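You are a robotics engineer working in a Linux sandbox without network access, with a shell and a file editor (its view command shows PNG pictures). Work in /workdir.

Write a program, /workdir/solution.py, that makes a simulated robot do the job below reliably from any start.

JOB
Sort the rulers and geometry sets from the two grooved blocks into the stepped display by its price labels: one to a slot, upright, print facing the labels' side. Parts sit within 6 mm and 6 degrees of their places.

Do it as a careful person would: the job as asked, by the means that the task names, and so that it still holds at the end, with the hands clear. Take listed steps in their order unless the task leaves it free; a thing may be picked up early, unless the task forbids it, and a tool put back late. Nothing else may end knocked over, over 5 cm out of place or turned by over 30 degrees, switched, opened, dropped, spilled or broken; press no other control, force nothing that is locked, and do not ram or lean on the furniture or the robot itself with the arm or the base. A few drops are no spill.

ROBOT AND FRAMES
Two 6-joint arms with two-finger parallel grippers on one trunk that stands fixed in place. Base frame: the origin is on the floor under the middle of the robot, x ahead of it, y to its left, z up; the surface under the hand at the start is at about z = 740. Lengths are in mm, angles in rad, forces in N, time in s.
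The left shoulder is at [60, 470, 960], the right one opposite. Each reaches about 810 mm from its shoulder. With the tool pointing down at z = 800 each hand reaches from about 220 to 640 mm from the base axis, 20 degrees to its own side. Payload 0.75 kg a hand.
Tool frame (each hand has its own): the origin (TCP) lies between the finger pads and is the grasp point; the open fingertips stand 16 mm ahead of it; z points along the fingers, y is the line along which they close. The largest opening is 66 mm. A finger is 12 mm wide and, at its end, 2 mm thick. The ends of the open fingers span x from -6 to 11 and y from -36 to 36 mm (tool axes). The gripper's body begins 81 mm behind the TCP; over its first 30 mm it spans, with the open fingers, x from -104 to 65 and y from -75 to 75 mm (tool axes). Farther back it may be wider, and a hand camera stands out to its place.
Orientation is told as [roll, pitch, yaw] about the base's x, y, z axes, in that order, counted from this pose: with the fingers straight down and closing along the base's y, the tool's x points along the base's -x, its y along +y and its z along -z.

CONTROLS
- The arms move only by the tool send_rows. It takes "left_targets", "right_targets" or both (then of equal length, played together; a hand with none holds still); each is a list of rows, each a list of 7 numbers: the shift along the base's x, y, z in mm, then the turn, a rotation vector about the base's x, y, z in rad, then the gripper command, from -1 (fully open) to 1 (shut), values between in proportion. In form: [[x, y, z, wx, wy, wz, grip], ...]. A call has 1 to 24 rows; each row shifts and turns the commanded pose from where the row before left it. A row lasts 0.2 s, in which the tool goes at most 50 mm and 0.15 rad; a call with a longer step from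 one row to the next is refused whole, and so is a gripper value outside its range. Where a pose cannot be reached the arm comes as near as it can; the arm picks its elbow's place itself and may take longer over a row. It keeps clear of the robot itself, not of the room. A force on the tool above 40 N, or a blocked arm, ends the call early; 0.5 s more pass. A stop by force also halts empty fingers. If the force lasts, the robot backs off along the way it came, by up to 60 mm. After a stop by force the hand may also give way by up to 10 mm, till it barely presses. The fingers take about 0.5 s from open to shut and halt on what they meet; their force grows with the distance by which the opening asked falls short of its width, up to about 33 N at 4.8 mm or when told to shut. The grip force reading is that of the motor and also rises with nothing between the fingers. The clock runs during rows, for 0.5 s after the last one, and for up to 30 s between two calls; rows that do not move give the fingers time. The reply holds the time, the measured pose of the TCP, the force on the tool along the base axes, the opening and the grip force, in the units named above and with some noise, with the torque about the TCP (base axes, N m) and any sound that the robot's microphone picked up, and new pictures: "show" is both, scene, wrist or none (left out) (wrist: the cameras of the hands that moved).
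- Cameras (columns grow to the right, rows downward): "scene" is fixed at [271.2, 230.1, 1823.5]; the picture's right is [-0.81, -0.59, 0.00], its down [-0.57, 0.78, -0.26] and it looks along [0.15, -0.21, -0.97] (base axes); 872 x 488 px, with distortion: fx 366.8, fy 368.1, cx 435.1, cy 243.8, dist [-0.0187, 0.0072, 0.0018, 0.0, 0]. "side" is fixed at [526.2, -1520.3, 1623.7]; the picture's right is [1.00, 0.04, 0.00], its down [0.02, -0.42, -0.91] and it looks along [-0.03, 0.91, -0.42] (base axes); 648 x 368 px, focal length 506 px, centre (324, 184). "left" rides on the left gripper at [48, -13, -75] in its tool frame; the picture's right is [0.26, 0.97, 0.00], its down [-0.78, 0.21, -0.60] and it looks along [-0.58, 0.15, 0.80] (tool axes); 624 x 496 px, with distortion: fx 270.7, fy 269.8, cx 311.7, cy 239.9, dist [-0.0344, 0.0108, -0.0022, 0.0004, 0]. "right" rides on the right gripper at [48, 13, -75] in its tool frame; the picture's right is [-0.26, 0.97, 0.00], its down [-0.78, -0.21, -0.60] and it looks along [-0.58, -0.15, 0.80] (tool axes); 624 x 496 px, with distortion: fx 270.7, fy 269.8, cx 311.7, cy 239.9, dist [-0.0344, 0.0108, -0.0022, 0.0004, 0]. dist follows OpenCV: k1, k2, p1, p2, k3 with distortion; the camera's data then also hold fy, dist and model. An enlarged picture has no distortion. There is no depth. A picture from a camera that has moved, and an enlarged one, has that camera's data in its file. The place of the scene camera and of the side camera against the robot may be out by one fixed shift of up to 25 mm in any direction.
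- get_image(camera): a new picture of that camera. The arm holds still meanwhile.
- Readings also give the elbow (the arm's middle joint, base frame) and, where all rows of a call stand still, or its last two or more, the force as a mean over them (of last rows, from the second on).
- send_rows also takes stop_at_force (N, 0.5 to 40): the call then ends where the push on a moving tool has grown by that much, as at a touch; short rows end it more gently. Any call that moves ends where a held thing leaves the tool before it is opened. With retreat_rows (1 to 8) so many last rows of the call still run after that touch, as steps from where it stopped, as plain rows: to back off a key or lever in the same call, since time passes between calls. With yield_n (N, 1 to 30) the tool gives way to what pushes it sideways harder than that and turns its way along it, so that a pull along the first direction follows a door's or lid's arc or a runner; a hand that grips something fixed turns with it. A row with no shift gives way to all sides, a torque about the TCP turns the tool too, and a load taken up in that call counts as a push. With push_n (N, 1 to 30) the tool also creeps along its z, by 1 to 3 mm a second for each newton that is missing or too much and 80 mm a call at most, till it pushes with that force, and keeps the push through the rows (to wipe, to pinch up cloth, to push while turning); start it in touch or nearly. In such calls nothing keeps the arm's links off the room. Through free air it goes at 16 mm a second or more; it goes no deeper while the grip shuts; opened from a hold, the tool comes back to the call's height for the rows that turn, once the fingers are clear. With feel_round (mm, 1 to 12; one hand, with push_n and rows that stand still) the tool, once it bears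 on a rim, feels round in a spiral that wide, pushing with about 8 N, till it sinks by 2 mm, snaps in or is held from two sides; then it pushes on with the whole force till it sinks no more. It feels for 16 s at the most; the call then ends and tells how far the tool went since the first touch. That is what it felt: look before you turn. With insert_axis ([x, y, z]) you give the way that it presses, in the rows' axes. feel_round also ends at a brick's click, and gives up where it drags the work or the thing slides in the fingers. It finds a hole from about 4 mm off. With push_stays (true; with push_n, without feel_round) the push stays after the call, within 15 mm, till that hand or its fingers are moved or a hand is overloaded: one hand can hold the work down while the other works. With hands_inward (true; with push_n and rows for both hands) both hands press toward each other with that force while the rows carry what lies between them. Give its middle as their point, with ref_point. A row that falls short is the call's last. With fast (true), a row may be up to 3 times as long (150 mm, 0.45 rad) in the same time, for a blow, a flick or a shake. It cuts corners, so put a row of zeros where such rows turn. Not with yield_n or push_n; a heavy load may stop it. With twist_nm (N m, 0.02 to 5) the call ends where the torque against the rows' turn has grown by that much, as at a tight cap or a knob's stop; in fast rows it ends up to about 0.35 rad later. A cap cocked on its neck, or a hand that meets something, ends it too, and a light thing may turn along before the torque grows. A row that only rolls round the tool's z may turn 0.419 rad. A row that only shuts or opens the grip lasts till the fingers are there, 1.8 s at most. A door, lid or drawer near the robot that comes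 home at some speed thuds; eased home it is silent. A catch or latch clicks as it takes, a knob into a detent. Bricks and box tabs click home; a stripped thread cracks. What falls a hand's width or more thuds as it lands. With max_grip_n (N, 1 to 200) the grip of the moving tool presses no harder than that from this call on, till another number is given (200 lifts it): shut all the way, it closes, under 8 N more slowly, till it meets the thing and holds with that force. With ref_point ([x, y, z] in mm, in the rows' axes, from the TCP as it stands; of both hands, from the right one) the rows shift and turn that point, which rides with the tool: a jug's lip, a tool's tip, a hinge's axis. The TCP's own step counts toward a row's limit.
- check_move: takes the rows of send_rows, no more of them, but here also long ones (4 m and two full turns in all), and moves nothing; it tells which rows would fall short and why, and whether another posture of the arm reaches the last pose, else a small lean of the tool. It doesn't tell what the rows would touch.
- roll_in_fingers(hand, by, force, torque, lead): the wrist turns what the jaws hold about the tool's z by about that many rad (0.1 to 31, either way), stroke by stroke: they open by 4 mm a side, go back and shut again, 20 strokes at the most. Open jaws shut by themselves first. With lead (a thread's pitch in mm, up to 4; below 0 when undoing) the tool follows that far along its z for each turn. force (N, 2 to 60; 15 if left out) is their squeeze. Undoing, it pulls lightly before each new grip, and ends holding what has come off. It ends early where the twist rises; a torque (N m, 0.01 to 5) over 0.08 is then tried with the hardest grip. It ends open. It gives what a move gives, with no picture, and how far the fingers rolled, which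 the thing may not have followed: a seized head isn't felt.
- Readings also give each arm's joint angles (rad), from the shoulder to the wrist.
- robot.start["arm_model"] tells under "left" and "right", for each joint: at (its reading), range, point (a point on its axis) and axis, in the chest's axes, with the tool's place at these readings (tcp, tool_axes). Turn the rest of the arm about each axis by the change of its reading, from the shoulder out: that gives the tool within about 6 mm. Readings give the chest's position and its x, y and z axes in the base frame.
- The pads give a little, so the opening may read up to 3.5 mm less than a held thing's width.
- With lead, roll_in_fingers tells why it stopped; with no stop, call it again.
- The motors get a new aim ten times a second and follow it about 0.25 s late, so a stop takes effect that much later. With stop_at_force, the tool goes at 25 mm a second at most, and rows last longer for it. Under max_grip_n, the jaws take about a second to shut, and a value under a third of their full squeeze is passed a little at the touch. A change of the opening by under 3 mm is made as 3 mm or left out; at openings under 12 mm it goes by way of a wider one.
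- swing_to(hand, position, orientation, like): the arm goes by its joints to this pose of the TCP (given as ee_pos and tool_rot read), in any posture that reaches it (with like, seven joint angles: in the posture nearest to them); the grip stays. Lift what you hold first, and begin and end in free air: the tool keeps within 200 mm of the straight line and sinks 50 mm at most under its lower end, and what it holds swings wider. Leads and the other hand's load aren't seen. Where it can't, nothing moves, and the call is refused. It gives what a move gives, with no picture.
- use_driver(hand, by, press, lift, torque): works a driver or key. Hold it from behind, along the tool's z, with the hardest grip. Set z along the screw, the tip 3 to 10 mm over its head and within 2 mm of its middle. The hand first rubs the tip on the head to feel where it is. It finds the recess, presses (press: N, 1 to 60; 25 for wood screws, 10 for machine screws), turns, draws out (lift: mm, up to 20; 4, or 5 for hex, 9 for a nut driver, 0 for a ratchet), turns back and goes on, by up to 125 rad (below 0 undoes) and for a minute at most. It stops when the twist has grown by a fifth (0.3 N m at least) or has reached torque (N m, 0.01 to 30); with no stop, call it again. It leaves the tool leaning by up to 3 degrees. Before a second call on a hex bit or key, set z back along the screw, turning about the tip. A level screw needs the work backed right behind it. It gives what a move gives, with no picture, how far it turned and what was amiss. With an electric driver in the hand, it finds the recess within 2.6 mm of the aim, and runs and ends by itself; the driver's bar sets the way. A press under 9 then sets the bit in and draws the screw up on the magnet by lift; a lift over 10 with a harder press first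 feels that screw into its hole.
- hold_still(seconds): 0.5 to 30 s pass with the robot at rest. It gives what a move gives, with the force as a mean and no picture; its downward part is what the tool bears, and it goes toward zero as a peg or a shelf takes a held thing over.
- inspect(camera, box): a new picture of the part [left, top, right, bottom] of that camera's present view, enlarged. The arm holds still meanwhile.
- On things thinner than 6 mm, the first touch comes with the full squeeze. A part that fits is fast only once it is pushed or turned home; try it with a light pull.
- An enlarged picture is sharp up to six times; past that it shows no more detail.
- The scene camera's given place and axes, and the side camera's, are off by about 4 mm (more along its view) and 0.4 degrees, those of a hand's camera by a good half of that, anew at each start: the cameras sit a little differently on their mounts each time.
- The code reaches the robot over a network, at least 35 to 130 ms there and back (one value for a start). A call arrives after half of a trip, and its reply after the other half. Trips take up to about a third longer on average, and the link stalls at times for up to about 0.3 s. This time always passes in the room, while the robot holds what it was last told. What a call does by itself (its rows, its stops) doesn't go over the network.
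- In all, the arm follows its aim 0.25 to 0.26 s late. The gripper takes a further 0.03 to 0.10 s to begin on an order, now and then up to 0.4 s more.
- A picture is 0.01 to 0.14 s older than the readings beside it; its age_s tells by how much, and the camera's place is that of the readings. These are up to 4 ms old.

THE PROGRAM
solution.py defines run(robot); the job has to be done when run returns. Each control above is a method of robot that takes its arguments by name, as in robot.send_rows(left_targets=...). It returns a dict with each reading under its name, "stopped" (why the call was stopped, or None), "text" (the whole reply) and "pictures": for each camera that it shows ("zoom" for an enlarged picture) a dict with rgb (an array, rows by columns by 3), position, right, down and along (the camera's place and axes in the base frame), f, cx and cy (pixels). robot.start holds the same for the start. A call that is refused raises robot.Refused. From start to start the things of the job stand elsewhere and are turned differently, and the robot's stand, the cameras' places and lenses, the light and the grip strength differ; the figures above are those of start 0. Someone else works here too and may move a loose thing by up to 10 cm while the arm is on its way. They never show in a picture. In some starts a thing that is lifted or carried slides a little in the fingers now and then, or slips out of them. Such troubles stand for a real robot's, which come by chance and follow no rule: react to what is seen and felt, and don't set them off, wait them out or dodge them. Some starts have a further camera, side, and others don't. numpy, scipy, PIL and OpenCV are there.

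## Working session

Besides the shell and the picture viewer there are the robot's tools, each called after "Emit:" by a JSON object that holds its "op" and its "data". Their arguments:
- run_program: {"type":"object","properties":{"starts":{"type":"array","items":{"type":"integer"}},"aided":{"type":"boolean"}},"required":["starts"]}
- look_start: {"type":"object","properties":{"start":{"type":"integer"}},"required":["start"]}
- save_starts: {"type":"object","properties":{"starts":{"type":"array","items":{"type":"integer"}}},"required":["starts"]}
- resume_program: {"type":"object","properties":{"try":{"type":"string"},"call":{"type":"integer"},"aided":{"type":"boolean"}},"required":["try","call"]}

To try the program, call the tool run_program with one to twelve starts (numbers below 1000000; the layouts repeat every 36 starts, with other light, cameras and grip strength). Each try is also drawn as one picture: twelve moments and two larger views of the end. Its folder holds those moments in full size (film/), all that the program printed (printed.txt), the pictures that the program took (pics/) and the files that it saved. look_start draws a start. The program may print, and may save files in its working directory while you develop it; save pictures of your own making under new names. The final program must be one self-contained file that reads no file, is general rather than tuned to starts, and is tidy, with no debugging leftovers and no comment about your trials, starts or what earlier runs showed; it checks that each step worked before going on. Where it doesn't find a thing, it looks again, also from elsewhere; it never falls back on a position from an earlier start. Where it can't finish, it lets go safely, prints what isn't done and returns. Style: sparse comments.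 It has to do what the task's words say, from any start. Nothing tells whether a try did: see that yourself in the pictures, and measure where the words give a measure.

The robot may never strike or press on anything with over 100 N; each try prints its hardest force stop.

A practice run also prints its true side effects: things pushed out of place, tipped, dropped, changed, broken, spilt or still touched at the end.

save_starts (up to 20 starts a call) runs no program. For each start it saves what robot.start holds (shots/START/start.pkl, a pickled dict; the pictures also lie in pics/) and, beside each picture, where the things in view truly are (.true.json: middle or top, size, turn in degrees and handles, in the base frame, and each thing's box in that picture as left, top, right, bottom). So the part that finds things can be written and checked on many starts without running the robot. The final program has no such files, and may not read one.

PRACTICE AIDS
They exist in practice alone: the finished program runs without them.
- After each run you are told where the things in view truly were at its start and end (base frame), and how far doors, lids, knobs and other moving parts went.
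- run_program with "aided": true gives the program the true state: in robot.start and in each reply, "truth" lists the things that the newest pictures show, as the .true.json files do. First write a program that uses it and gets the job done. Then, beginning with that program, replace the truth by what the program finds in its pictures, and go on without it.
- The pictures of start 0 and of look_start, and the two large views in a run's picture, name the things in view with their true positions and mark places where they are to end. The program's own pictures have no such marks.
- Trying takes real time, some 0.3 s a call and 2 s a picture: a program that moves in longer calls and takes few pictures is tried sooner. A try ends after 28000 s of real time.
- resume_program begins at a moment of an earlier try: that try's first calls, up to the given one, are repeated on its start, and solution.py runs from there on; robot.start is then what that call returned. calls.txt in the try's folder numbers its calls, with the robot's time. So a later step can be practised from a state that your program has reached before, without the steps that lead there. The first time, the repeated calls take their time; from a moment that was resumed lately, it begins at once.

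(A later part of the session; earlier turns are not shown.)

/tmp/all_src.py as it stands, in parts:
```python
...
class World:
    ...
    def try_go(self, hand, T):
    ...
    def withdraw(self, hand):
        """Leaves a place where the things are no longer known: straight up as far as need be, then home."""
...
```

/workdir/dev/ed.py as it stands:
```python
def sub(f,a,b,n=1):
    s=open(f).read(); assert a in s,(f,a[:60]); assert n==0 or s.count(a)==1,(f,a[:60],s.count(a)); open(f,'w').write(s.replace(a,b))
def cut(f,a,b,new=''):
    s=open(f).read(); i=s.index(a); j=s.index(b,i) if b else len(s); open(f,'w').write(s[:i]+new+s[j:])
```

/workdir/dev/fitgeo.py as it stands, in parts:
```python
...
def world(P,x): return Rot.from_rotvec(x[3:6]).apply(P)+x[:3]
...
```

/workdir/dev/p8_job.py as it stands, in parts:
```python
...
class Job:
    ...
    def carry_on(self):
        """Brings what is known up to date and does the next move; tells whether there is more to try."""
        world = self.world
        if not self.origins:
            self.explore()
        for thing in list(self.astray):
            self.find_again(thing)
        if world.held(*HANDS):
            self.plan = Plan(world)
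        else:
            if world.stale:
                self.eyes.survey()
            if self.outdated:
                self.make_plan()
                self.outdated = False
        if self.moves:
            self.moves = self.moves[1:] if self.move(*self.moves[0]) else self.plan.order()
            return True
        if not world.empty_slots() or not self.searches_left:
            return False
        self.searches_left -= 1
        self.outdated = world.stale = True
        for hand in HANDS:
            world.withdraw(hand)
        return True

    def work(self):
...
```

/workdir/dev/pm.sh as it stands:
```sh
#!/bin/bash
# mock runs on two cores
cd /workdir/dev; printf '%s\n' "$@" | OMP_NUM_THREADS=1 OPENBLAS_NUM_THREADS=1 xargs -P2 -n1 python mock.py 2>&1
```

```bash
cd /workdir/dev; python - <<'E'
from ed import *
sub('p8_job.py',"""        self.searches_left -= 1
        self.outdated = world.stale = True
        for hand in HANDS:
            world.withdraw(hand)
        return True
""","""        self.searches_left -= 1
        for hand in HANDS:
            world.try_go(hand, PARKED[hand])
        self.outdated = world.stale = True
        return True
""")
E
timeout 575 ./pm.sh 4 5 7 12 13 15 16 17 18 21 22 23 24 25 20 0 3 14 | grep -v "14 of 14"; cd /tmp/mk;  for n in 4 5 7 12 13 15 16 17 18 21 22 23 24 25 20 0 3 14; do grep -h " route " $n/log.txt | sed "s/^/$n /"; done > /tmp/r.txt; wc -l /tmp/r.txt; awk '$5<28 || $6<28 || $7<28 || $8>12 || $9>12' /tmp/r.txt | head -30
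```

```text
4 placed 14 shoves 0 sim 1327 calls 646 pics 133 cpu 28
5 placed 14 shoves 0 sim 1598 calls 757 pics 134 cpu 29
7 placed 14 shoves 0 sim 1309 calls 621 pics 130 cpu 28
12 placed 14 shoves 0 sim 1339 calls 657 pics 133 cpu 30
13 placed 14 shoves 0 sim 1301 calls 627 pics 133 cpu 28
15 placed 14 shoves 1 sim 1413 calls 676 pics 135 cpu 36
16 placed 14 shoves 0 sim 1466 calls 716 pics 133 cpu 30
17 placed 14 shoves 0 sim 1331 calls 647 pics 132 cpu 27
18 placed 14 shoves 0 sim 1381 calls 641 pics 132 cpu 26
21 placed 14 shoves 0 sim 1475 calls 709 pics 133 cpu 27
22 placed 14 shoves 0 sim 1327 calls 665 pics 132 cpu 26
23 placed 14 shoves 0 sim 1388 calls 660 pics 131 cpu 26
24 placed 14 shoves 0 sim 1417 calls 678 pics 132 cpu 28
25 placed 14 shoves 0 sim 1362 calls 650 pics 130 cpu 29
20 placed 14 shoves 0 sim 1400 calls 666 pics 130 cpu 30
0 placed 14 shoves 1 sim 1547 calls 772 pics 136 cpu 49
810 TROUBLE there is no free place to hold the item up
810 CHAIN ['R90/-55f', 'L-90/-214', 'R75/-95', 'L30/-18f']
810 route right 28.0 33 91 2 1 [26.1 91.4] True
811 route left 28.0 33 90 3 1 [18.8 90. ] True
814 face left 524 -0.93 0.92
815 facing 0.4 0.3 0.02
815 refit violet ruler 0.4 [-0.2 -0.4] 0.1
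816 route left 28.0 90 29 1 1 [89.9 29. ] True
3 placed 14 shoves 1 sim 1687 calls 809 pics 142 cpu 54
14 placed 14 shoves 2 sim 1497 calls 734 pics 136 cpu 52
2106 /tmp/r.txt
4 79 route left 28.0 45 31 1 13 [45.2 15. ] True
12 763 route left 19.599999999999998 104 22 1 2 [103.6  18. ] True
20 766 route right 19.599999999999998 22 22 2 2 [17.7 17.5] True
```

```bash
cd /workdir/dev && python build.py && wc -l built.py && ls ../runs | tail -5 && cat ../solution.py | head -40
```

```text
undefined set()
unused []
unused attrs []
2436 lines; over 120: []
2436 built.py
020_start75
020_start86
020_start93
020_start95
020_start96
import sys; sys.path.insert(0,'/workdir/dev')
import lib
def run(robot): lib.run(lib.begin(robot))
```

```bash
cd /workdir/dev && sed -n 1,420p built.py
```

```text
"""Sorts rulers and geometry sets from two grooved blocks into the stepped display."""
import copy
import functools
import itertools
from dataclasses import dataclass

import cv2
import numpy as np
from scipy.ndimage import gaussian_filter1d
from scipy.spatial.transform import Rotation


# ---------------------------------------------------------------- the things

TABLE = 740.0
UP = np.array([0.0, 0.0, 1.0])

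# An item's frame: origin in the middle of its foot, z up, print toward -y.
SIZES = {'long ruler': (38, 3, 236), 'short ruler': (36, 3, 186),
         'violet ruler': (40, 3, 198), 'geometry set': (94, 4, 212)}

# The display's frame: origin under its middle, labels toward -y.
DISPLAY_HALF = (180.0, 84.0)
STEP_Y = (-63.0, -21.0, 21.0, 63.0)
STEP_Z = (52.0, 67.0, 82.0, 97.0)
COLUMNS = ((-140.0, 22.0, 4.0), (-64.0, 21.0, 4.0), (12.0, 23.0, 4.0), (116.0, 50.0, 4.7))
SLOTS = [(c, r) for c in range(4) for r in range(4) if r > 0 or c < 2]
SLOT_DEPTH = 44.0

BLOCK_HALF = (95.0, 100.0)
BLOCK_TOP = 45.0
GROOVE_Y = (-78.0, -26.0, 26.0, 78.0)
GROOVE_HALF = (87.0, 3.0)
GROOVE_DEPTH = 36.0
SIGN_HALF, SIGN_LEAN = 210.0, 0.29


# ---------------------------------------------------------------- poses


def unit(v):
    v = np.asarray(v, float)
    return v / np.linalg.norm(v, axis=-1, keepdims=True)


def about(axis, angle):
    angle = np.asarray(angle, float)
    i, j = (axis + 1) % 3, (axis + 2) % 3
    R = np.zeros(angle.shape + (3, 3))
    R[..., axis, axis] = 1
    R[..., i, i] = R[..., j, j] = np.cos(angle)
    R[..., j, i] = np.sin(angle)
    R[..., i, j] = -R[..., j, i]
    return R


def turn(vector):
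    return Rotation.from_rotvec(vector).as_matrix()


def turn_vector(R):
    return Rotation.from_matrix(R).as_rotvec()


def pose(p=(0, 0, 0), R=np.eye(3)):
    p, R = np.asarray(p, float), np.asarray(R, float)
    T = np.zeros(np.broadcast_shapes(p.shape[:-1], R.shape[:-2]) + (4, 4))
    T[..., :3, :3], T[..., :3, 3], T[..., 3, 3] = R, p, 1
    return T


def inverse(T):
    R = np.swapaxes(T[..., :3, :3], -1, -2)
    return pose(-(R @ T[..., :3, 3:])[..., 0], R)


def apply(T, points):
    points = np.asarray(points, float)
    shift = T[..., :3, 3] if points.ndim == 1 else T[..., None, :3, 3]
    return points @ np.swapaxes(T[..., :3, :3], -1, -2) + shift


def shifted(T, shift):
    return pose(T[..., :3, 3] + shift, T[..., :3, :3])


def nudged(T, x):
    return T @ pose(x[:3], turn(x[3:6]))


def on_table(x, y, yaw):
    return pose([x, y, TABLE], about(2, yaw))


def yaw_of(T):
    return np.arctan2(T[1, 0], T[0, 0])


def gap(A, B):
    return np.linalg.norm(A[:3, 3] - B[:3, 3]), np.linalg.norm(turn_vector(A[:3, :3] @ B[:3, :3].T))


def step_between(A, B):
    return np.r_[B[:3, 3] - A[:3, 3], turn_vector(B[:3, :3] @ A[:3, :3].T)]


def between(A, B, fractions):
    f = np.asarray(fractions, float)[:, None]
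    R = turn(f * turn_vector(B[:3, :3] @ A[:3, :3].T)) @ A[:3, :3]
    return pose(A[:3, 3] + f * (B[:3, 3] - A[:3, 3]), R)


def shape_of(thing):
    return thing.split()[-1]


def footprint(shape, T):
    a, b = DISPLAY_HALF if shape == 'display' else BLOCK_HALF
    return apply(T, [[-a, -b, 0], [a, -b, 0], [a, b, 0], [-a, b, 0]])


def slot_mouth(slot):
    return np.array([COLUMNS[slot[0]][0], STEP_Y[slot[1]], STEP_Z[slot[1]]])


# ---------------------------------------------------------------- the arms

HANDS = ('left', 'right')
SIDE = {'left': 1.0, 'right': -1.0}
OTHER = {'left': 'right', 'right': 'left'}
TOOL_DOWN = np.diag([-1.0, 1.0, -1.0])
UPPER_ARM = np.array([59.55, 0.0, 300.0])
FOREARM, HAND_LENGTH = 300.0, 199.75
# The wrist always stays bent the same way, so that each pose has one posture.
LOW = np.array([-1.75, -1.3, 0.52, -2.95, 0.25, -2.95])
HIGH = np.array([1.75, 1.18, 2.75, 2.95, 2.1, 2.95])
# Nearer to its limits than this, a joint is under strain.
ROOM = np.array([0.2, 0.2, 0.45, 0.3, 0.4, 0.3])


def shoulder(hand):
    return np.array([60.0, 470.0 * SIDE[hand], 960.0])


def links(hand, q):
    s = -SIDE[hand]
    upper = about(2, s * q[..., 0]) @ about(1, q[..., 1])
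    fore = upper @ about(1, q[..., 2])
    tool = fore @ about(2, s * q[..., 3]) @ about(1, q[..., 4]) @ about(2, s * q[..., 5])
    elbow = shoulder(hand) + upper @ UPPER_ARM
    wrist = elbow + FOREARM * fore[..., 2]
    return elbow, wrist, pose(wrist + HAND_LENGTH * tool[..., 2], tool)


def forward(hand, q):
    return links(hand, np.asarray(q, float))[2]


def posture(hand, T):
    """Joint angles for tool poses, and whether they lie within the limits."""
    s, upper = -SIDE[hand], np.linalg.norm(UPPER_ARM)
    w = T[..., :3, 3] - HAND_LENGTH * T[..., :3, 2] - shoulder(hand)
    azimuth, d = np.arctan2(w[..., 1], w[..., 0]), np.linalg.norm(w, axis=-1)
    crook = np.arctan2(UPPER_ARM[0], UPPER_ARM[2])
    bend = np.arccos(np.clip((d * d - upper ** 2 - FOREARM ** 2) / (2 * upper * FOREARM), -1, 1))
    lean = (np.arctan2(np.hypot(w[..., 0], w[..., 1]), w[..., 2]) - crook
            - np.arctan2(FOREARM * np.sin(bend), upper + FOREARM * np.cos(bend)))
    M = np.swapaxes(about(2, azimuth) @ about(1, lean + bend + crook), -1, -2) @ T[..., :3, :3]
    q = np.stack([s * azimuth, lean, bend + crook, s * np.arctan2(M[..., 1, 2], M[..., 0, 2]),
                  np.arccos(np.clip(M[..., 2, 2], -1, 1)), s * np.arctan2(M[..., 2, 1], -M[..., 2, 0])], -1)
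    return q, ((q >= LOW) & (q <= HIGH)).all(-1)


def stretch(hand, T):
    return np.linalg.norm(T[..., :3, 3] - HAND_LENGTH * T[..., :3, 2] - shoulder(hand), axis=-1)


CAMERA_MOUNT = {'left': pose([47.65, -12.6, -74.9], turn([-0.5439, -0.4184, 1.2642])),
                'right': pose([47.75, 12.6, -75.8], turn([-0.4482, -0.5824, 1.7596]))}


# ---------------------------------------------------------------- bodies, as balls (x, y, z, radius) and boxes

FINGER = np.array([[2, 0.5, 12, 4.5], [-3, 3, 2, 5], [6, 3, 2, 5], [-6, 5.5, -10, 7], [9, 5.5, -10, 7],
                   [-9, 10, -24, 9], [13, 10, -24, 9], [-13, 14, -40, 11], [1, 14, -40, 11], [15, 14, -40, 11],
                   [-15, 16, -58, 12], [0, 16, -58, 12], [14, 16, -58, 12]], float)
GRIPPER = np.array([[2, y, -88, 22] for y in (-58, -35, -12, 12, 35, 58)]
                   + [[-12, 0, -115, 28], [0, 0, -150, 34], [0, 0, -195, 38], [-50, 0, -122, 16],
                      [-95, 0, -114, 28], [-78, 0, -122, 28], [30, 0, -86, 14]], float)


def body_balls(hand):
    return np.vstack([GRIPPER, [[49, -13 * SIDE[hand], -78, 15]]])


def hand_balls(hand, opening):
    finger = FINGER + [0, opening / 2, 0, 0]
    return np.vstack([finger, finger * [1, -1, 1, 1], body_balls(hand)])


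def item_balls(kind, T):
    width, thick, height = SIZES[kind]
    x, z = np.meshgrid(np.linspace(2 - width / 2, width / 2 - 2, 2 + width // 40),
                       np.linspace(2, height - 2, 12))
    return np.c_[apply(T, np.c_[x.ravel(), np.zeros(x.size), z.ravel()]), np.full(x.size, thick / 2 + 0.5)]


def arm_balls(hand, q, carried):
    """Centres (poses x balls x 3) and radii of an arm with the balls that ride on its tool."""
    elbow, wrist, T = links(hand, np.atleast_2d(q))
    f = np.linspace(0, 0.85, 6)[:, None]
    fore = elbow[:, None] + f * (wrist - elbow)[:, None]
    upper = shoulder(hand) + f[::2] * (elbow - shoulder(hand))[:, None]
    return (np.concatenate([apply(T, carried[:, :3]), fore, upper], 1),
            np.r_[carried[:, 3], np.full(6, 38.0), np.full(3, 62.0)])


def box(T, centre, half):
    return T @ pose(centre), np.asarray(half, float)


def item_box(kind, T, grow=0.0):
    size = np.array(SIZES[kind], float)
    return box(T, [0, 0, size[2] / 2], size / 2 + [0, grow, 0])


def display_boxes(T):
    return [box(T, [0, y, z / 2], [DISPLAY_HALF[0], 21, z / 2]) for y, z in zip(STEP_Y, STEP_Z)]


def block_box(T):
    return box(T, [0, 0, BLOCK_TOP / 2], [*BLOCK_HALF, BLOCK_TOP / 2])


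def box_gaps(centres, radii, boxes):
    """Least distance from each set of balls to each box (poses x boxes); below zero inside it."""
    into = inverse(np.array([b[0] for b in boxes])).astype(np.float32)
    half = np.array([b[1] for b in boxes], np.float32)
    n, m = centres.shape[:2]
    flat = centres.reshape(-1, 3).astype(np.float32)
    over = [np.abs(flat @ into[:, k, :3].T + into[:, k, 3]) - half[:, k] for k in range(3)]
    d = np.sqrt(sum(np.maximum(o, 0) ** 2 for o in over)) + np.minimum(np.maximum.reduce(over), 0)
    return (d.reshape(n, m, -1) - radii[None, :, None].astype(np.float32)).min(1)


def ball_gaps(centres, radii, others, other_radii):
    a, b = centres.astype(np.float32), others.astype(np.float32)
    square = (a * a).sum(-1)[..., None] + (b * b).sum(-1)[..., None, :] - 2 * a @ np.swapaxes(b, -1, -2)
    return (np.sqrt(np.maximum(square, 0)) - radii[:, None] - other_radii).min((-1, -2))


def own_gaps(centres, radii, carried):
    """How far a hand and its load keep from their own arm, which is slimmer than its balls."""
    n, ahead = len(carried), carried[:, 2] > -140
    return ball_gaps(centres[:, :n][:, ahead], radii[:n][ahead], centres[:, n:], radii[n:]) + 10


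class Space:
    """What one arm, with its load, has to keep clear of."""

    def __init__(self, hand, carried, boxes, other):
        self.hand, self.carried, self.boxes, self.other = hand, carried, boxes, other

    def gaps(self, q):
        """Clearance from each box, from the other arm, and from the arm itself, which needs less margin."""
        centres, radii = arm_balls(self.hand, q, self.carried)
        return np.c_[box_gaps(centres[:, :-3], radii[:-3], self.boxes), ball_gaps(centres, radii, *self.other) - 8,
                     2.5 * own_gaps(centres, radii, self.carried)]

    def clearance(self, q):
        return self.gaps(q).min(1)

    def clearance_at(self, T):
        q, ok = posture(self.hand, T.reshape(-1, 4, 4))
        clear = np.full(len(q), -100.0)
        if ok.any():
            clear[ok] = self.clearance(q[ok])
        return clear


# ---------------------------------------------------------------- paths

LEVER = np.array([550.0, 550.0, 450.0, 300.0, 350.0, 220.0])


def joint_line(a, b, spacing):
    n = int(np.ceil(np.linalg.norm((b - a) * LEVER) / spacing)) + 1
    return np.linspace(a, b, max(n, 2))


def free_path(space, start, goal, margin, rng, tries=700):
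    """Corners of a path in joint space, by two trees that grow toward each other."""
    def run(a, b):
        line = joint_line(a, b, 22)
        blocked = np.flatnonzero(space.clearance(line[1:]) < margin)
        return (b, True) if not len(blocked) else (line[max(blocked[0] - 1, 0)], False)

    def grow(tree, target, limit):
        nodes, parents = tree
        far = np.linalg.norm((np.array(nodes) - target) * LEVER, axis=1)
        k = int(far.argmin())
        q, whole = run(nodes[k], nodes[k] + (target - nodes[k]) * min(1, limit / max(far[k], 1e-6)))
        if not whole and np.linalg.norm((q - nodes[k]) * LEVER) < 20:
            return None, False
        nodes.append(q)
        parents.append(k)
        return q, whole

    def branch(tree):
        k, out = len(tree[0]) - 1, []
        while k >= 0:
            out.append(tree[0][k])
            k = tree[1][k]
        return out

    if run(start, goal)[1]:
        return [start, goal]
    trees = [([start], [-1]), ([goal], [-1])]
    for k in range(tries):
        a, b = trees[k % 2], trees[1 - k % 2]
        near = (start, goal, (start + goal) / 2)[rng.integers(3)]
        target = np.clip(near + rng.normal(size=6) * rng.uniform(60, 450) / LEVER, LOW + ROOM / 2, HIGH - ROOM / 2)
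        q, _ = grow(a, target, 450)
        if q is not None and grow(b, q, np.inf)[1]:
            path = branch(trees[0])[::-1] + branch(trees[1])[1:]
            break
    else:
        return None
    for _ in range(30):
        if len(path) < 3:
            break
        i, j = np.sort(rng.choice(len(path) - 1, 2, replace=False))
        a = path[i] + (path[i + 1] - path[i]) * rng.choice([0, rng.random()])
        b = path[j + 1] + (path[j] - path[j + 1]) * rng.choice([0, rng.random()])
        if run(a, b)[1]:
            path = path[:i + 1] + [a, b] + path[j + 1:]
            path = [q for k, q in enumerate(path) if k == 0 or np.abs(q - path[k - 1]).max() > 1e-6]
    return path


def way_out(space, q, margin, rng):
    """Postures that lead from a tight place to one with the given margin."""
    path, clear = [q], space.clearance(q)[0]
    low, high, steps = np.minimum(LOW, q) - 0.02, np.maximum(HIGH, q) + 0.02, np.arange(1, 11)[:, None] * 7.0
    floor = np.minimum(space.gaps(q)[0] - 1.5, np.clip(clear - 1.5, 8, 0.6 * margin))
    while clear < margin + 1 and len(path) < 90:
        here, T = path[-1], forward(space.hand, path[-1])
        ways = unit(np.vstack([UP, -T[:3, 2], unit(rng.normal(size=(40, 3))) + 0.2 * UP]))
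        qs = posture(space.hand, shifted(T, ways[:, None] * steps))[0]
        if clear < 0.4 * margin:
            qs = np.vstack([qs, here + unit(rng.normal(size=(40, 1, 6))) * steps / LEVER])
        jumps = np.abs(np.diff(qs, axis=1, prepend=np.broadcast_to(here, (len(qs), 1, 6))))
        gaps = space.gaps(qs.reshape(-1, 6)).reshape(len(qs), len(steps), -1)
        ok, c = ((qs >= low) & (qs <= high) & (jumps < 0.3)).all(-1) & (gaps >= floor).all(-1), gaps.min(-1)
        gain = np.where(np.logical_and.accumulate(ok, axis=1), np.minimum(c, margin + 2) - 0.03 * steps.T, -np.inf)
        gain[len(ways):] -= 3
        i, j = np.unravel_index(gain.argmax(), gain.shape)
        if np.isinf(gain[i, j]) or c[i, j] < clear + 0.3:
            break
        path.extend(qs[i, :j + 1])
        clear = c[i, j]
    return path, clear


def route(space, start, goal, rng, margin=28.0):
    """Dense postures from start to goal, or None."""
    for wanted in (margin, 0.7 * margin, 0.5 * margin):
        (head, a), (tail, b) = way_out(space, start, wanted, rng), way_out(space, goal, wanted, rng)
        middle = free_path(space, head[-1], tail[-1], min(wanted, a - 0.5, b - 0.5), rng)
        if middle is not None and min(a, b) > 4:
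            corners = head[:-1] + middle + tail[-2::-1]
            return np.vstack([start] + [joint_line(p, q, 8)[1:] for p, q in zip(corners, corners[1:])])
    return None


# ---------------------------------------------------------------- pictures


class View:
    """A picture with its camera; T may be corrected, `given` stays as reported."""

    def __init__(self, picture, balls=None):
        self.rgb = np.asarray(picture['rgb'], np.float32)
        self.given = pose(picture['position'], Rotation.from_matrix(
            np.array([picture['right'], picture['down'], picture['along']]).T).as_matrix())
        self.T = self.given
        self.f = np.array([picture['f'], picture.get('fy', picture['f'])])
        self.centre = np.array([picture['cx'], picture['cy']])
        self.dist = picture.get('dist')
        self.size = np.array(self.rgb.shape[1::-1])
        self.balls = balls
        self.grey = self.rgb.mean(2)
        self.wood = np.maximum(self.rgb[..., 0] - 0.7 * self.rgb[..., 2], 0)

    @property
    def eye(self):
        return self.T[:3, 3]

    def project(self, points, T=None):
        T = self.T if T is None else T
        c = (np.asarray(points, float) - T[:3, 3]) @ T[:3, :3]
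        p = np.clip(c[..., :2] / np.maximum(c[..., 2:], 1.0), -3, 3)
        if self.dist is not None:
            k1, k2, p1, p2, _ = self.dist
            x, y = p[..., 0], p[..., 1]
            r = x * x + y * y
            p = p * (1 + k1 * r + k2 * r * r)[..., None] + np.stack(
                [2 * p1 * x * y + p2 * (r + 2 * x * x), p1 * (r + 2 * y * y) + 2 * p2 * x * y], -1)
        return p * self.f + self.centre

    def scale(self, points):
        """Pixels to the millimetre at these points."""
        return self.f[0] / np.maximum((points - self.eye) @ self.T[:3, 2], 20)

    def inside(self, pixels, rim=3):
        return ((pixels >= rim) & (pixels <= self.size - 1 - rim)).all(-1)

    def sees(self, points, boxes=()):
        seen = self.inside(self.project(points)) & ~hidden_by_boxes(self.eye, points, boxes)
        return seen if self.balls is None else seen & ~hidden_by_balls(self.eye, points, *self.balls)
```

```bash
cd /workdir/dev && sed -n 420,900p built.py
```

```text
        return seen if self.balls is None else seen & ~hidden_by_balls(self.eye, points, *self.balls)

    def flat(self, image, T, xs, ys):
        """The plane z = 0 of the frame T as a picture, and where it was in view."""
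        x, y = np.meshgrid(xs, ys)
        pixels = self.project(apply(T, np.dstack([x, y, 0 * x])))
        return sample(image, pixels), self.inside(pixels, 0)


def sample(image, pixels):
    p = pixels.astype(np.float32).reshape(-1, pixels.shape[-2], 2)
    out = [cv2.remap(image, p[k:k + 30000], None, cv2.INTER_LINEAR, borderMode=cv2.BORDER_REPLICATE)
           for k in range(0, len(p), 30000)]
    return np.concatenate(out).reshape(pixels.shape[:-1] + image.shape[2:])


def blur(image, sigma):
    return cv2.GaussianBlur(image, (0, 0), sigma)


def hidden_by_boxes(eye, points, boxes):
    hidden = np.zeros(len(points), bool)
    for T, half in boxes:
        into = inverse(T)
        a = apply(into, eye)
        d = apply(into, points) - a + 1e-9
        t0, t1 = (-half - a) / d, (half - a) / d
        enter, leave = np.minimum(t0, t1).max(1), np.maximum(t0, t1).min(1)
        hidden |= (enter < leave) & (leave > 0) & (enter < 1 - 3 / np.linalg.norm(d, axis=1))
    return hidden


def hidden_by_balls(eye, points, centres, radii):
    d, c = points - eye, centres - eye
    length = np.linalg.norm(d, axis=1)[:, None]
    along = np.clip((d / length) @ c.T, 0, length)
    away = (c * c).sum(1)
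    miss = away - 2 * along * ((d / length) @ c.T) + along ** 2
    return ((miss < radii ** 2) & (away > (radii + 3) ** 2)).any(1)


# ---------------------------------------------------------------- the display and the blocks


def edge_points(a, b, bright, face, spacing):
    """Rows of: point, way to the brighter side, way along, a face that has to be in view."""
    a, b = np.array(a, float), np.array(b, float)
    n = max(2, int(np.linalg.norm(b - a) / spacing))
    return [[*(a + (b - a) * (k + 0.5) / n), *bright, *unit(b - a), *face] for k in range(n)]


def opening_points(x, y, z, length, width, spacing):
    rows = []
    for s in (-1, 1):
        rows += edge_points([x - length + 2, y + s * width, z], [x + length - 2, y + s * width, z],
                            [0, s, 0], UP, spacing)
        rows += edge_points([x + s * length, y - width / 2, z], [x + s * length, y + width / 2, z],
                            [s, 0, 0], UP, width / 3.1)
    return rows


def display_edges():
    (length, depth), rows = DISPLAY_HALF, []
    for slot in SLOTS:
        rows += opening_points(*slot_mouth(slot), *COLUMNS[slot[0]][1:], 7)
    for y, z in zip(STEP_Y, STEP_Z):
        for s in (-1, 1):
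            rows += edge_points([s * length, y - 17, z], [s * length, y + 17, z], [-s, 0, 0], UP, 8)
        rows += edge_points([-length, y - 21, z], [length, y - 21, z], [0, 1, 0], UP if y < -50 else [0, -1, 0], 24)
    return np.array(rows + edge_points([-length, depth, z], [length, depth, z], [0, -1, 0], UP, 16))


def block_edges():
    (a, b), rows = BLOCK_HALF, []
    for y in GROOVE_Y:
        rows += opening_points(0, y, BLOCK_TOP, *GROOVE_HALF, 9)
    for s in (-1, 1):
        rows += edge_points([-a, s * b, BLOCK_TOP], [a, s * b, BLOCK_TOP], [0, -s, 0], [0, -s, 0], 8)
        rows += edge_points([s * a, -b, BLOCK_TOP], [s * a, b, BLOCK_TOP], [-s, 0, 0], [-s, 0, 0], 8)
        rows += edge_points([-a, s * b, 0], [a, s * b, 0], UP, [0, s, 0], 16)
        rows += edge_points([s * a, -b, 0], [s * a, b, 0], UP, [s, 0, 0], 16)
    return np.array(rows)


EDGES = {'display': display_edges(), 'block': block_edges()}
# The share of the edges in view that has to fit, after a narrow search and after a wide one.
LEAST_SHARE = {'display': (0.45, 0.76), 'block': (0.33, 0.42)}


def solid_boxes(shape, T):
    return display_boxes(T) if shape == 'display' else [block_box(T)]


def visible_edges(view, shape, T, boxes=()):
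    rows = EDGES[shape]
    points = apply(T, rows[:, :3])
    bright, along, face = (rows[:, k:k + 3] @ T[:3, :3].T for k in (3, 6, 9))
    seen = (((view.eye - points) * face).sum(1) > 0) & view.sees(points, [*solid_boxes(shape, T), *boxes])
    return points[seen], bright[seen], along[seen]


def edge_image(view, shape):
    return view.grey if shape == 'display' else view.wood


def contrast(view, shape, points, bright, shifts, rolls=(0.0,)):
    """How well the edges fit when shifted (in the room) and rolled about the line of sight."""
    middle = points.mean(0)
    image = np.log(blur(edge_image(view, shape), max(0.7, view.scale(middle))) + 12)
    moves = view.project(middle + shifts) - view.project(middle)
    scores = []
    for roll in rolls:
        R = turn(unit(middle - view.eye) * roll)
        light, dark = (sample(image, view.project((points + s * bright - middle) @ R.T + middle) + moves[:, None])
                       for s in (3, -3))
        scores.append(np.clip(light - dark, -0.5, 0.5).mean(1))
    return np.array(scores)


def grid(reach, step, a, b):
    s = np.arange(-reach, reach + step / 2, step)
    return (s[:, None, None] * a + s[None, :, None] * b).reshape(-1, 3)


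def find_edges(view, shape, points, bright, along, reach):
    at = view.project(points)
    tangent = unit(view.project(points + along) - at + 1e-9)
    normal = tangent[:, ::-1] * [1, -1]
    normal *= np.sign(((view.project(points + bright) - at) * normal).sum(1))[:, None]
    span = np.maximum(reach * view.scale(points), 2.0)
    t = np.linspace(-1, 1, 33)
    pixels = at[:, None] + (span[:, None] * t)[..., None] * normal[:, None]
    image = blur(edge_image(view, shape), 0.7)
    profile = sum(sample(image, pixels + k * tangent[:, None]) for k in (-1, 0, 1)) / 3
    slope = gaussian_filter1d(profile, 1.5, axis=1, order=1, mode='nearest') * 16 / span[:, None]
    k = np.clip((slope * (1 - 0.35 * t * t)).argmax(1), 1, len(t) - 2)
    a, b, c = (slope[np.arange(len(k)), k + j] for j in (-1, 0, 1))
    offset = (t[k] + np.clip(0.5 * (a - c) / np.minimum(a - 2 * b + c, -1e-6), -1, 1) / 16) * span
    good = (b > 1.5 + 0.025 * profile.max(1)) & (np.abs(t[k]) < 0.9) & view.inside(pixels, 1).all(1)
    return at + offset[:, None] * normal, normal, good


def robust_fit(residuals, x, spread, scale, rounds=4):
    """Gauss-Newton with Cauchy weights and a prior about zero; gives x and its covariance."""
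    prior = np.diag(1 / np.asarray(spread, float) ** 2)
    for _ in range(rounds):
        r = residuals(x)
        J = np.stack([(residuals(x + d) - r) / d.sum() for d in np.diag(np.asarray(spread) * 1e-4)], 1)
        w = 1 / (scale ** 2 + r ** 2)
        H = J.T @ (J * w[:, None]) + prior
        x = x - np.linalg.solve(H, J.T @ (w * r) + prior @ x)
    return x, np.linalg.inv(H)


def fit_edges(view, shape, T, placing, x, spread, boxes=(), reaches=(4, 2.5, 2, 2)):
    """Fits x, where placing(x) moves the thing as the camera sees it; gives x, covariance, share and count."""
    # The last unknown is how many pixels bright faces spill over their edges.
    x, spread = np.r_[x, 0], np.r_[spread, 0.3]
    for reach in reaches:
        points, bright, along = visible_edges(view, shape, placing(x[:-1]) @ T, boxes)
        if len(points) < 25:
            return x[:-1], None, 0.0, 0
        found, normal, good = find_edges(view, shape, points, bright, along, reach)
        before, scale = apply(inverse(placing(x[:-1])), points)[good], view.scale(points)[good]

        def residuals(y):
            off = view.project(apply(placing(y[:-1]), before)) - found[good]
            return ((off * normal[good]).sum(1) - y[-1]) / scale

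        x, covariance = robust_fit(residuals, x, spread, reach / 4, 3)
    count = int((np.abs(residuals(x)) < np.maximum(0.7, 0.6 / scale)).sum())
    return x[:-1], covariance[:-1, :-1], count / len(points), count


def locate_camera(view, shape, T, reach=30.0, boxes=()):
    """Corrects view.T by a thing whose pose is known; gives the covariance of the correction, or None."""
    points, bright, _ = visible_edges(view, shape, T, boxes)
    if len(points) < 40:
        return None
    middle, start, wide = points.mean(0), view.T, bool(reach > 20)
    sight = unit(middle - view.eye)
    across = unit(np.cross(sight, start[:3, 1]))
    shifts = grid(reach, 2.5 if wide else 2.0, across, np.cross(sight, across))
    rolls = np.arange(-3, 4) * 0.03 * min(1.0, reach / 40)
    keep = slice(None, None, 1 + len(points) // 220)
    score = contrast(view, shape, points[keep], bright[keep], shifts, rolls)
    score -= 0.02 * (shifts ** 2).sum(1) / reach ** 2
    fits = []
    # The rows of slots look alike, so a wide search weighs several peaks.
    for _ in range(4 if wide else 1):
        r, s = np.unravel_index(score.argmax(), score.shape)
        score[:, np.linalg.norm(shifts - shifts[s], axis=1) < 14] = -1
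        swing = turn(np.cross(sight, shifts[s]) / np.linalg.norm(middle - view.eye)) @ turn(sight * rolls[r])
        first = np.r_[0, 0, 0, turn_vector(start[:3, :3].T @ swing.T @ start[:3, :3])]
        fits.append(fit_edges(view, shape, T, lambda y: start @ inverse(nudged(start, y)), first,
                              [5, 5, 5, 0.04, 0.04, 0.04], boxes, (6, 4, 2.5, 2, 2)[not wide:]))
    x, covariance, share, count = max(fits, key=lambda f: f[2] * f[3])
    if share < LEAST_SHARE[shape][wide] or count < 45:
        return None
    view.T = nudged(start, x)
    return covariance


def likeliest_shift(view, shape, points, bright, reach, rolls):
    shifts, keep = grid(reach, 2.0, *np.eye(3)[:2]), slice(None, None, 1 + len(points) // 220)
    score = contrast(view, shape, points[keep], bright[keep], shifts, rolls)
    r, s = np.unravel_index(score.argmax(), score.shape)
    return score.max(), shifts[s], rolls[r]


def locate_thing(view, shape, T, reach=12.0, boxes=(), lift=1.0):
    """Corrects the pose of a thing on the table; gives it with the count and the share of edges that fit."""
    points, bright, _ = visible_edges(view, shape, T, boxes)
    if len(points) < 40:
        return T, 0, 0.0
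    _, shift, roll = likeliest_shift(view, shape, points, bright, reach, np.arange(-2, 3) * 0.025)
    middle = points.mean(0)

    def placing(y):
        return pose(middle + y[:3], about(2, y[3])) @ pose(-middle)

    x, _, share, count = fit_edges(view, shape, T, placing, np.r_[shift[:2], 0, -roll], [30, 30, lift, 0.2], boxes)
    return placing(x) @ T, count, share


def seek_thing(view, shape, T, reach, riders):
    """Looks for a thing that may have been moved, with the boxes that ride on it; gives its pose or None."""
    guesses = []
    for shift, yaw in itertools.product(grid(reach, 45.0, *np.eye(3)[:2]), np.arange(-5, 6) * reach / 900):
        guess = shifted(T @ pose(R=about(2, yaw)), shift)
        boxes = [(guess @ inverse(T) @ B, half) for B, half in riders]
        points, bright, _ = visible_edges(view, shape, guess, boxes)
        if len(points) > 60:
            score, shift, _ = likeliest_shift(view, shape, points, bright, 24, np.array([-0.025, 0.025]))
            guesses.append((score, shifted(guess, shift), [(shifted(B, shift), half) for B, half in boxes]))
    fits = [locate_thing(view, shape, guess, 6, boxes) for _, guess, boxes in sorted(guesses, key=lambda g: -g[0])[:8]]
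    T, count, share = max(fits, key=lambda f: f[1] * f[2], default=(T, 0, 0))
    return T if count > 50 and share > LEAST_SHARE[shape][1] else None


TABLE_X, TABLE_Y = np.arange(150.0, 900, 2), np.arange(-640.0, 760, 2)


def search_display(view, lift=1.0):
    """Looks for the display anywhere on the table, by its dark slots."""
    level = TABLE + np.mean(STEP_Z)
    image, seen = view.flat(view.grey, pose([0, 0, level]), TABLE_X, TABLE_Y)
    closed = cv2.morphologyEx(blur(image, 0.6), cv2.MORPH_CLOSE, np.ones((7, 7), np.uint8))
    dark = (image < 0.65 * closed) & (closed > 0.45 * np.percentile(closed[seen], 99)) & seen
    guesses = []
    for outline in cv2.findContours(dark.astype(np.uint8), cv2.RETR_LIST, cv2.CHAIN_APPROX_NONE)[0]:
        (u, v), sides, angle = cv2.minAreaRect(outline)
        if not (14 < max(sides) < 56 and min(sides) < 7):
            continue
        yaw = np.radians(angle) + (sides[0] < sides[1]) * np.pi / 2
        ray = np.array([TABLE_X[0] + 2 * u, TABLE_Y[0] + 2 * v, level]) - view.eye
        for slot, flip in itertools.product(SLOTS, (0, np.pi)):
            if abs(max(sides) - COLUMNS[slot[0]][1]) < 9:
                mouth = slot_mouth(slot)
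                centre = view.eye + ray * (TABLE + mouth[2] - view.eye[2]) / ray[2] - about(2, yaw + flip) @ mouth
                guesses.append(on_table(*centre[:2], yaw + flip))
    if not guesses:
        return None
    spots = np.array([slot_mouth(s) + [k * COLUMNS[s[0]][1], 0, 0] for s in SLOTS for k in (-0.6, 0, 0.6)])
    pixels = np.round((apply(np.array(guesses), spots) - view.eye)
                      * ((level - view.eye[2]) / (TABLE + spots[:, 2:] - view.eye[2])) + view.eye)[..., :2]
    votes = sample(blur(dark.astype(np.float32), 1.5), (pixels - [TABLE_X[0], TABLE_Y[0]]) / 2).sum(1)
    fits = [locate_thing(view, 'display', guesses[k], 6, lift=lift) for k in np.argsort(-votes)[:6]]
    T, count, share = max(fits, key=lambda f: f[1])
    return T if count > 90 and share > 0.55 else None


def search_blocks(view, lift=1.0):
    """Looks for the wooden blocks anywhere on the table; the better fits come first."""
    image, seen = view.flat(view.rgb, pose([0, 0, TABLE + BLOCK_TOP]), TABLE_X[::2], TABLE_Y[::2])
    wood = np.clip((image[..., 0] - image[..., 2]) / (image[..., 0] + 25) * 5 - 0.4, 0, 1) * seen
    wood = cv2.copyMakeBorder(wood.astype(np.float32), 40, 40, 40, 40, cv2.BORDER_REPLICATE)
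    x, y = np.meshgrid(*[np.arange(-160.0, 161, 4)] * 2)
    yaws, maps = np.radians(np.arange(0, 90, 4)), []
    for yaw in yaws:
        out = np.maximum(np.abs(x * np.cos(yaw) + y * np.sin(yaw)), np.abs(y * np.cos(yaw) - x * np.sin(yaw)))
        pattern = (out < 97) / (out < 97).sum() - 0.8 * ((out > 108) & (out < 125)) / ((out > 108) & (out < 125)).sum()
        maps.append(cv2.matchTemplate(wood, pattern.astype(np.float32), cv2.TM_CCORR))
    maps, found = np.array(maps), []
    for _ in range(4):
        k, v, u = np.unravel_index(maps.argmax(), maps.shape)
        if maps[k, v, u] < 0.15:
            break
        fits = [locate_thing(view, 'block', on_table(TABLE_X[2 * u], TABLE_Y[2 * v], yaws[k] + extra), 30, lift=lift)
                for extra in (-0.1, 0, 0.1, np.pi / 2 - 0.1, np.pi / 2, np.pi / 2 + 0.1)]
        T, count, share = max(fits, key=lambda f: f[1])
        if count > 50 and share > 0.35:
            found.append((count, T))
        maps[:, max(v - 42, 0):v + 42, max(u - 42, 0):u + 42] = -1
    return [T for _, T in sorted(found, key=lambda f: -f[0])]


def search_sign(view, display):
    """The foot of the leaning sign behind the display, or None."""
    rows = np.array(edge_points([0, -SIGN_HALF, 0], [0, SIGN_HALF, 0], [1, 0, 0], UP, 14)
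                    + edge_points([0, -SIGN_HALF, 0], [45, -SIGN_HALF, 150], [0, 1, 0], UP, 10)
                    + edge_points([0, SIGN_HALF, 0], [45, SIGN_HALF, 150], [0, -1, 0], UP, 10))
    far = footprint('display', display)[:, 0].max()
    shifts, best = grid(170, 5.0, [0.7, 0, 0], [0, 1, 0]), (0.3, None)
    for yaw in np.arange(-0.3, 0.31, 0.04):
        T = on_table(max(far, 600) + 110, display[1, 3], yaw)
        points, bright = apply(T, rows[:, :3]) + shifts[:, None], 7 * rows[:, 3:6] @ T[:3, :3].T
        light, dark = (np.log(sample(view.grey, view.project(points + s * bright)) + 12) for s in (1, -1))
        score = np.clip(light - dark, -0.5, 0.5)
        score = np.min([part.mean(1) for part in np.split(score, [30, 45], 1)], 0) / 2 + score.mean(1) / 2
        if score.max() > best[0]:
            best = score.max(), shifted(T, shifts[score.argmax()])
    return best[1]


# ---------------------------------------------------------------- the print on the items

CLEAR, PALE, WHITE, INK = (140, 145, 150), (151, 151, 151), (215, 215, 215), (85, 88, 95)
GREEN, DARK_GREEN, PURPLE = (70, 160, 150), (50, 115, 110), (135, 85, 155)
VIOLET, BRIGHT_VIOLET, BLUE, DARK_BLUE = (138, 135, 180), (135, 128, 215), (175, 188, 220), (115, 135, 200)
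RIM = 4


class Sketch:
    """A drawing of an item, in millimetres of its own frame."""
    FINE = 6

    def __init__(self, kind):
        self.width, _, self.height = SIZES[kind]
        rows, columns = ((size + 2 * RIM) * self.FINE for size in (self.height, self.width))
        self.rgb = np.full((rows, columns, 3), CLEAR, np.uint8)

    def at(self, points):
        return np.round((np.array(points) * [1, -1] + [self.width / 2 + RIM, self.height + RIM])
                        * self.FINE - 0.5).astype(np.int32)

    def patch(self, colour, *points):
        cv2.fillPoly(self.rgb, [self.at(points)], colour)

    def bar(self, colour, x0, x1, z0, z1):
        self.patch(colour, (x0, z0), (x1, z0), (x1, z1), (x0, z1))

    def disc(self, colour, x, z, radius):
        cv2.circle(self.rgb, tuple(self.at((x, z)).tolist()), int(radius * self.FINE), colour, -1)

    def outline(self, colour, *points):
        cv2.polylines(self.rgb, [self.at(points)], True, colour, 4)

    def text(self, colour, words, x, z, across, tall, turns=0, bold=4):
        ink = cv2.putText(np.zeros((60, 30 * len(words)), np.uint8), words, (5, 40), 0, 1, 255, bold)
        left, top, w, h = cv2.boundingRect(ink)
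        ink = np.rot90(ink[top:top + h, left:left + w], turns)
        (u0, v0), (u1, v1) = self.at([(x - across / 2, z + tall / 2), (x + across / 2, z - tall / 2)])
        self.rgb[v0:v1, u0:u1][cv2.resize(ink, (u1 - u0, v1 - v0)) > 127] = colour

    def scale(self, zero, length, unit):
        for k in range(10 * length + 1):
            reach = 8 if k % 10 == 0 else 6 if k % 5 == 0 else 4
            self.bar(INK, 15 - reach, 15, zero - k * unit - 0.1, zero - k * unit + 0.1)
        for k in range(length + 1):
            self.text(INK, str(k), 3.6, zero - 10 * k * unit, *((5, 3.6) if k < 10 else (4, 5.6)), turns=-1)


def sketch_ruler(kind, length, band):
    s = Sketch(kind)
    edge, top = s.width / 2 - 1.5, s.height - 1.2
    s.scale(10 * length + 5.8, length, 0.995)
    s.bar(WHITE, -edge, edge, top - 23.5, top)
    s.disc(CLEAR, 0, top - 9, 2.8)
    for x in np.linspace(-edge, edge, 7)[:-1]:
        s.patch(GREEN, (x, top - 23.5), (x + edge / 3, top - 23.5), (x + edge / 6, top - 16.5))
    s.bar(WHITE, -16.4, 16.4, band, band + 50)
    s.bar(PURPLE, -16.4, 16.4, band, band + 10)
    s.disc(GREEN, 0, band + 34.7, 12)
    s.text(WHITE, str(length), 0, band + 37, 13.5, 9)
    s.text(WHITE, 'cm', 0, band + 28.7, 7.5, 3.2)
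    s.text(INK, 'clear ruler', 0, band + 17, 25.5, 3.8, bold=2)
    s.text(WHITE, 'Padvarn', 0, band + 5, 21, 3.6, bold=2)
    s.text(INK, f'{length} cm  PS', -7, 2.8 * length + 8.8, 0.22 * length, 1.5 * length, turns=-1)
    for z in np.arange(0.5 * length + 5.5, 1.9 * length + 5.5, 0.9):
        s.bar(INK, -11, -2.5, z, z + 0.25)
    return s


def sketch_violet():
    s = Sketch('violet ruler')
    s.bar(BRIGHT_VIOLET, -16, 16, 1, 157)
    s.bar(VIOLET, -14.5, 14.5, 2, 156)
    s.scale(152.5, 15, 0.985)
    for k, colour in enumerate([(175, 90, 140), (100, 105, 200), (185, 180, 220)] * 3):
        s.disc(colour, -9.3, 143.3 - 16.35 * k, 2.2)
    return s


def sketch_set_back():
    s = Sketch('geometry set')
    s.bar(PALE, -45, 45, 2, 210)
    s.bar(DARK_GREEN, -45, -37.5, 2, 210)
    for place in ((-23.5, 22.5, 158, 178), (-20.5, 20.5, 179.5, 183), (-31.5, 35, 29.3, 34.7)):
        s.bar((105, 105, 105), *place)
    for k, right in enumerate((37, 37, 29, 25, 36, 25, 37, 37, 23, 32)):
        s.bar((132, 132, 132), -32.5, right, 121.5 - 7.3 * k, 123.9 - 7.3 * k)
    return s


def sketch_set():
    s = Sketch('geometry set')
    s.bar(WHITE, -45, 45, 2, 210)
    s.bar(GREEN, 29.5, 45, 2, 210)
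    s.text(WHITE, 'GEOMETRY SET', 37, 107, 10, 114, turns=-1)
    s.patch(PURPLE, (-45, 5), (-45, 33), (-14, 5))
    s.text(WHITE, '4', -37, 14, 9, 12)
    s.text(PURPLE, 'Kavrenik', -7, 197, 51, 9, bold=2)
    s.bar(CLEAR, -40, -33, 33, 55)
    arc = np.c_[np.cos(np.linspace(-1.57, 1.57, 15)), np.sin(np.linspace(-1.57, 1.57, 15))]
    tools = [[(-34, 168), (29, 167), (-36, 60)], [(29, 152), (28, 53), (-21, 102)], (-15, 71) + 47.5 * arc]
    holes = [[(-23, 147), (4, 147), (-23, 101)], [(19, 122), (19, 82), (-1, 102)], (0, 72) + 23.5 * arc]
    for colour, shapes in ((BLUE, tools), (WHITE, holes)):
        for shape in shapes:
            s.patch(colour, *shape)
    for shape in tools + holes:
        s.outline(DARK_BLUE, *shape)
    return s


# Each kind as it looks from the front and from behind; the rulers' print shows through.
SKETCHES = {'long ruler': [sketch_ruler('long ruler', 20, 107.6)] * 2,
            'short ruler': [sketch_ruler('short ruler', 15, 86.0)] * 2,
            'violet ruler': [sketch_violet()] * 2, 'geometry set': [sketch_set(), sketch_set_back()]}
FACE = pose(R=about(0, np.pi / 2))


def traits(rgb, fine):
    """Fine and coarse shading and two hues of a flat picture with `fine` pixels to the millimetre, each evened out."""
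    red, green, blue = np.moveaxis(np.log(rgb.astype(np.float32) + 12), -1, 0)
    grey = (red + green + blue) / 3
    out = []
    for layer, sharp, wide, faint in ((grey, 0.45, 1.5, 0.015), (grey, 1.2, 4, 0.03),
                                      (green - (red + blue) / 2, 0.9, 4, 0.02),
                                      (blue - (red + green) / 2, 0.9, 4, 0.025)):
        band = blur(layer, sharp * fine) - blur(layer, wide * fine)
        out.append(band / np.sqrt(blur(band ** 2, 1.5 * wide * fine) + faint ** 2))
    return np.dstack(out)


@functools.lru_cache
def pattern(kind, behind, fine):
    rgb, shrink = SKETCHES[kind][int(behind)].rgb, fine / Sketch.FINE
    return traits(cv2.resize(rgb, None, fx=shrink, fy=shrink, interpolation=cv2.INTER_AREA), fine)


def flat_traits(view, T, left, right, low, high, fine):
    """The traits of a part of the plane of an item at T, top row first."""
    xs, zs = np.arange(left + 0.5 / fine, right, 1 / fine), np.arange(high - 0.5 / fine, low, -1 / fine)
    sharp = view.scale(apply(T, [0, 0, (low + high) / 2])) / fine
    rgb, seen = view.flat(blur(view.rgb, 0.4 * sharp) if sharp > 1.3 else view.rgb, T @ FACE, xs, zs)
    return traits(rgb, fine) * seen[..., None]


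def turned_over(T):
    return T @ pose(R=about(2, np.pi))


def fit_print(view, kind, T, pivot, boxes=(), reach=16, swing=0.28, fine=2):
    """Seeks an item in its own plane, shifted and turned about a point of it; gives its pose and how well it fits."""
    width, _, height = SIZES[kind]
    model = pattern(kind, (view.eye - T[:3, 3]) @ T[:3, 1] > 0, fine)
    half, side = width // 2 + RIM + reach, int(swing * height) + 2
    bounds = -half - side, half + side, -RIM - reach - side, height + RIM + reach + side
    x, z = np.meshgrid(np.arange(bounds[0] + 2, bounds[1], 4), np.arange(bounds[3] - 2, bounds[2], -4))
    seen = view.sees(apply(T, np.c_[x.ravel(), np.zeros(x.size), z.ravel()]), boxes).reshape(x.shape)
    image = flat_traits(view, T, *bounds, fine)
    seen = cv2.resize(seen.astype(np.float32), image.shape[1::-1])[..., None]
    rim = (side + reach) * fine
    energy = ((0.85 * seen[rim:-rim, rim:-rim] + 0.15) * model ** 2).sum()
    image *= seen
    centre = (np.array([half + side + pivot[0], bounds[3] - pivot[2]]) * fine - 0.5).tolist()
    size = 2 * half * fine, (height + 2 * (RIM + reach)) * fine
    nearness = 1 - 0.005 * np.hypot(*np.meshgrid(*[np.linspace(-reach, reach, 2 * reach * fine + 1)] * 2))

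    def scores(angle):
```

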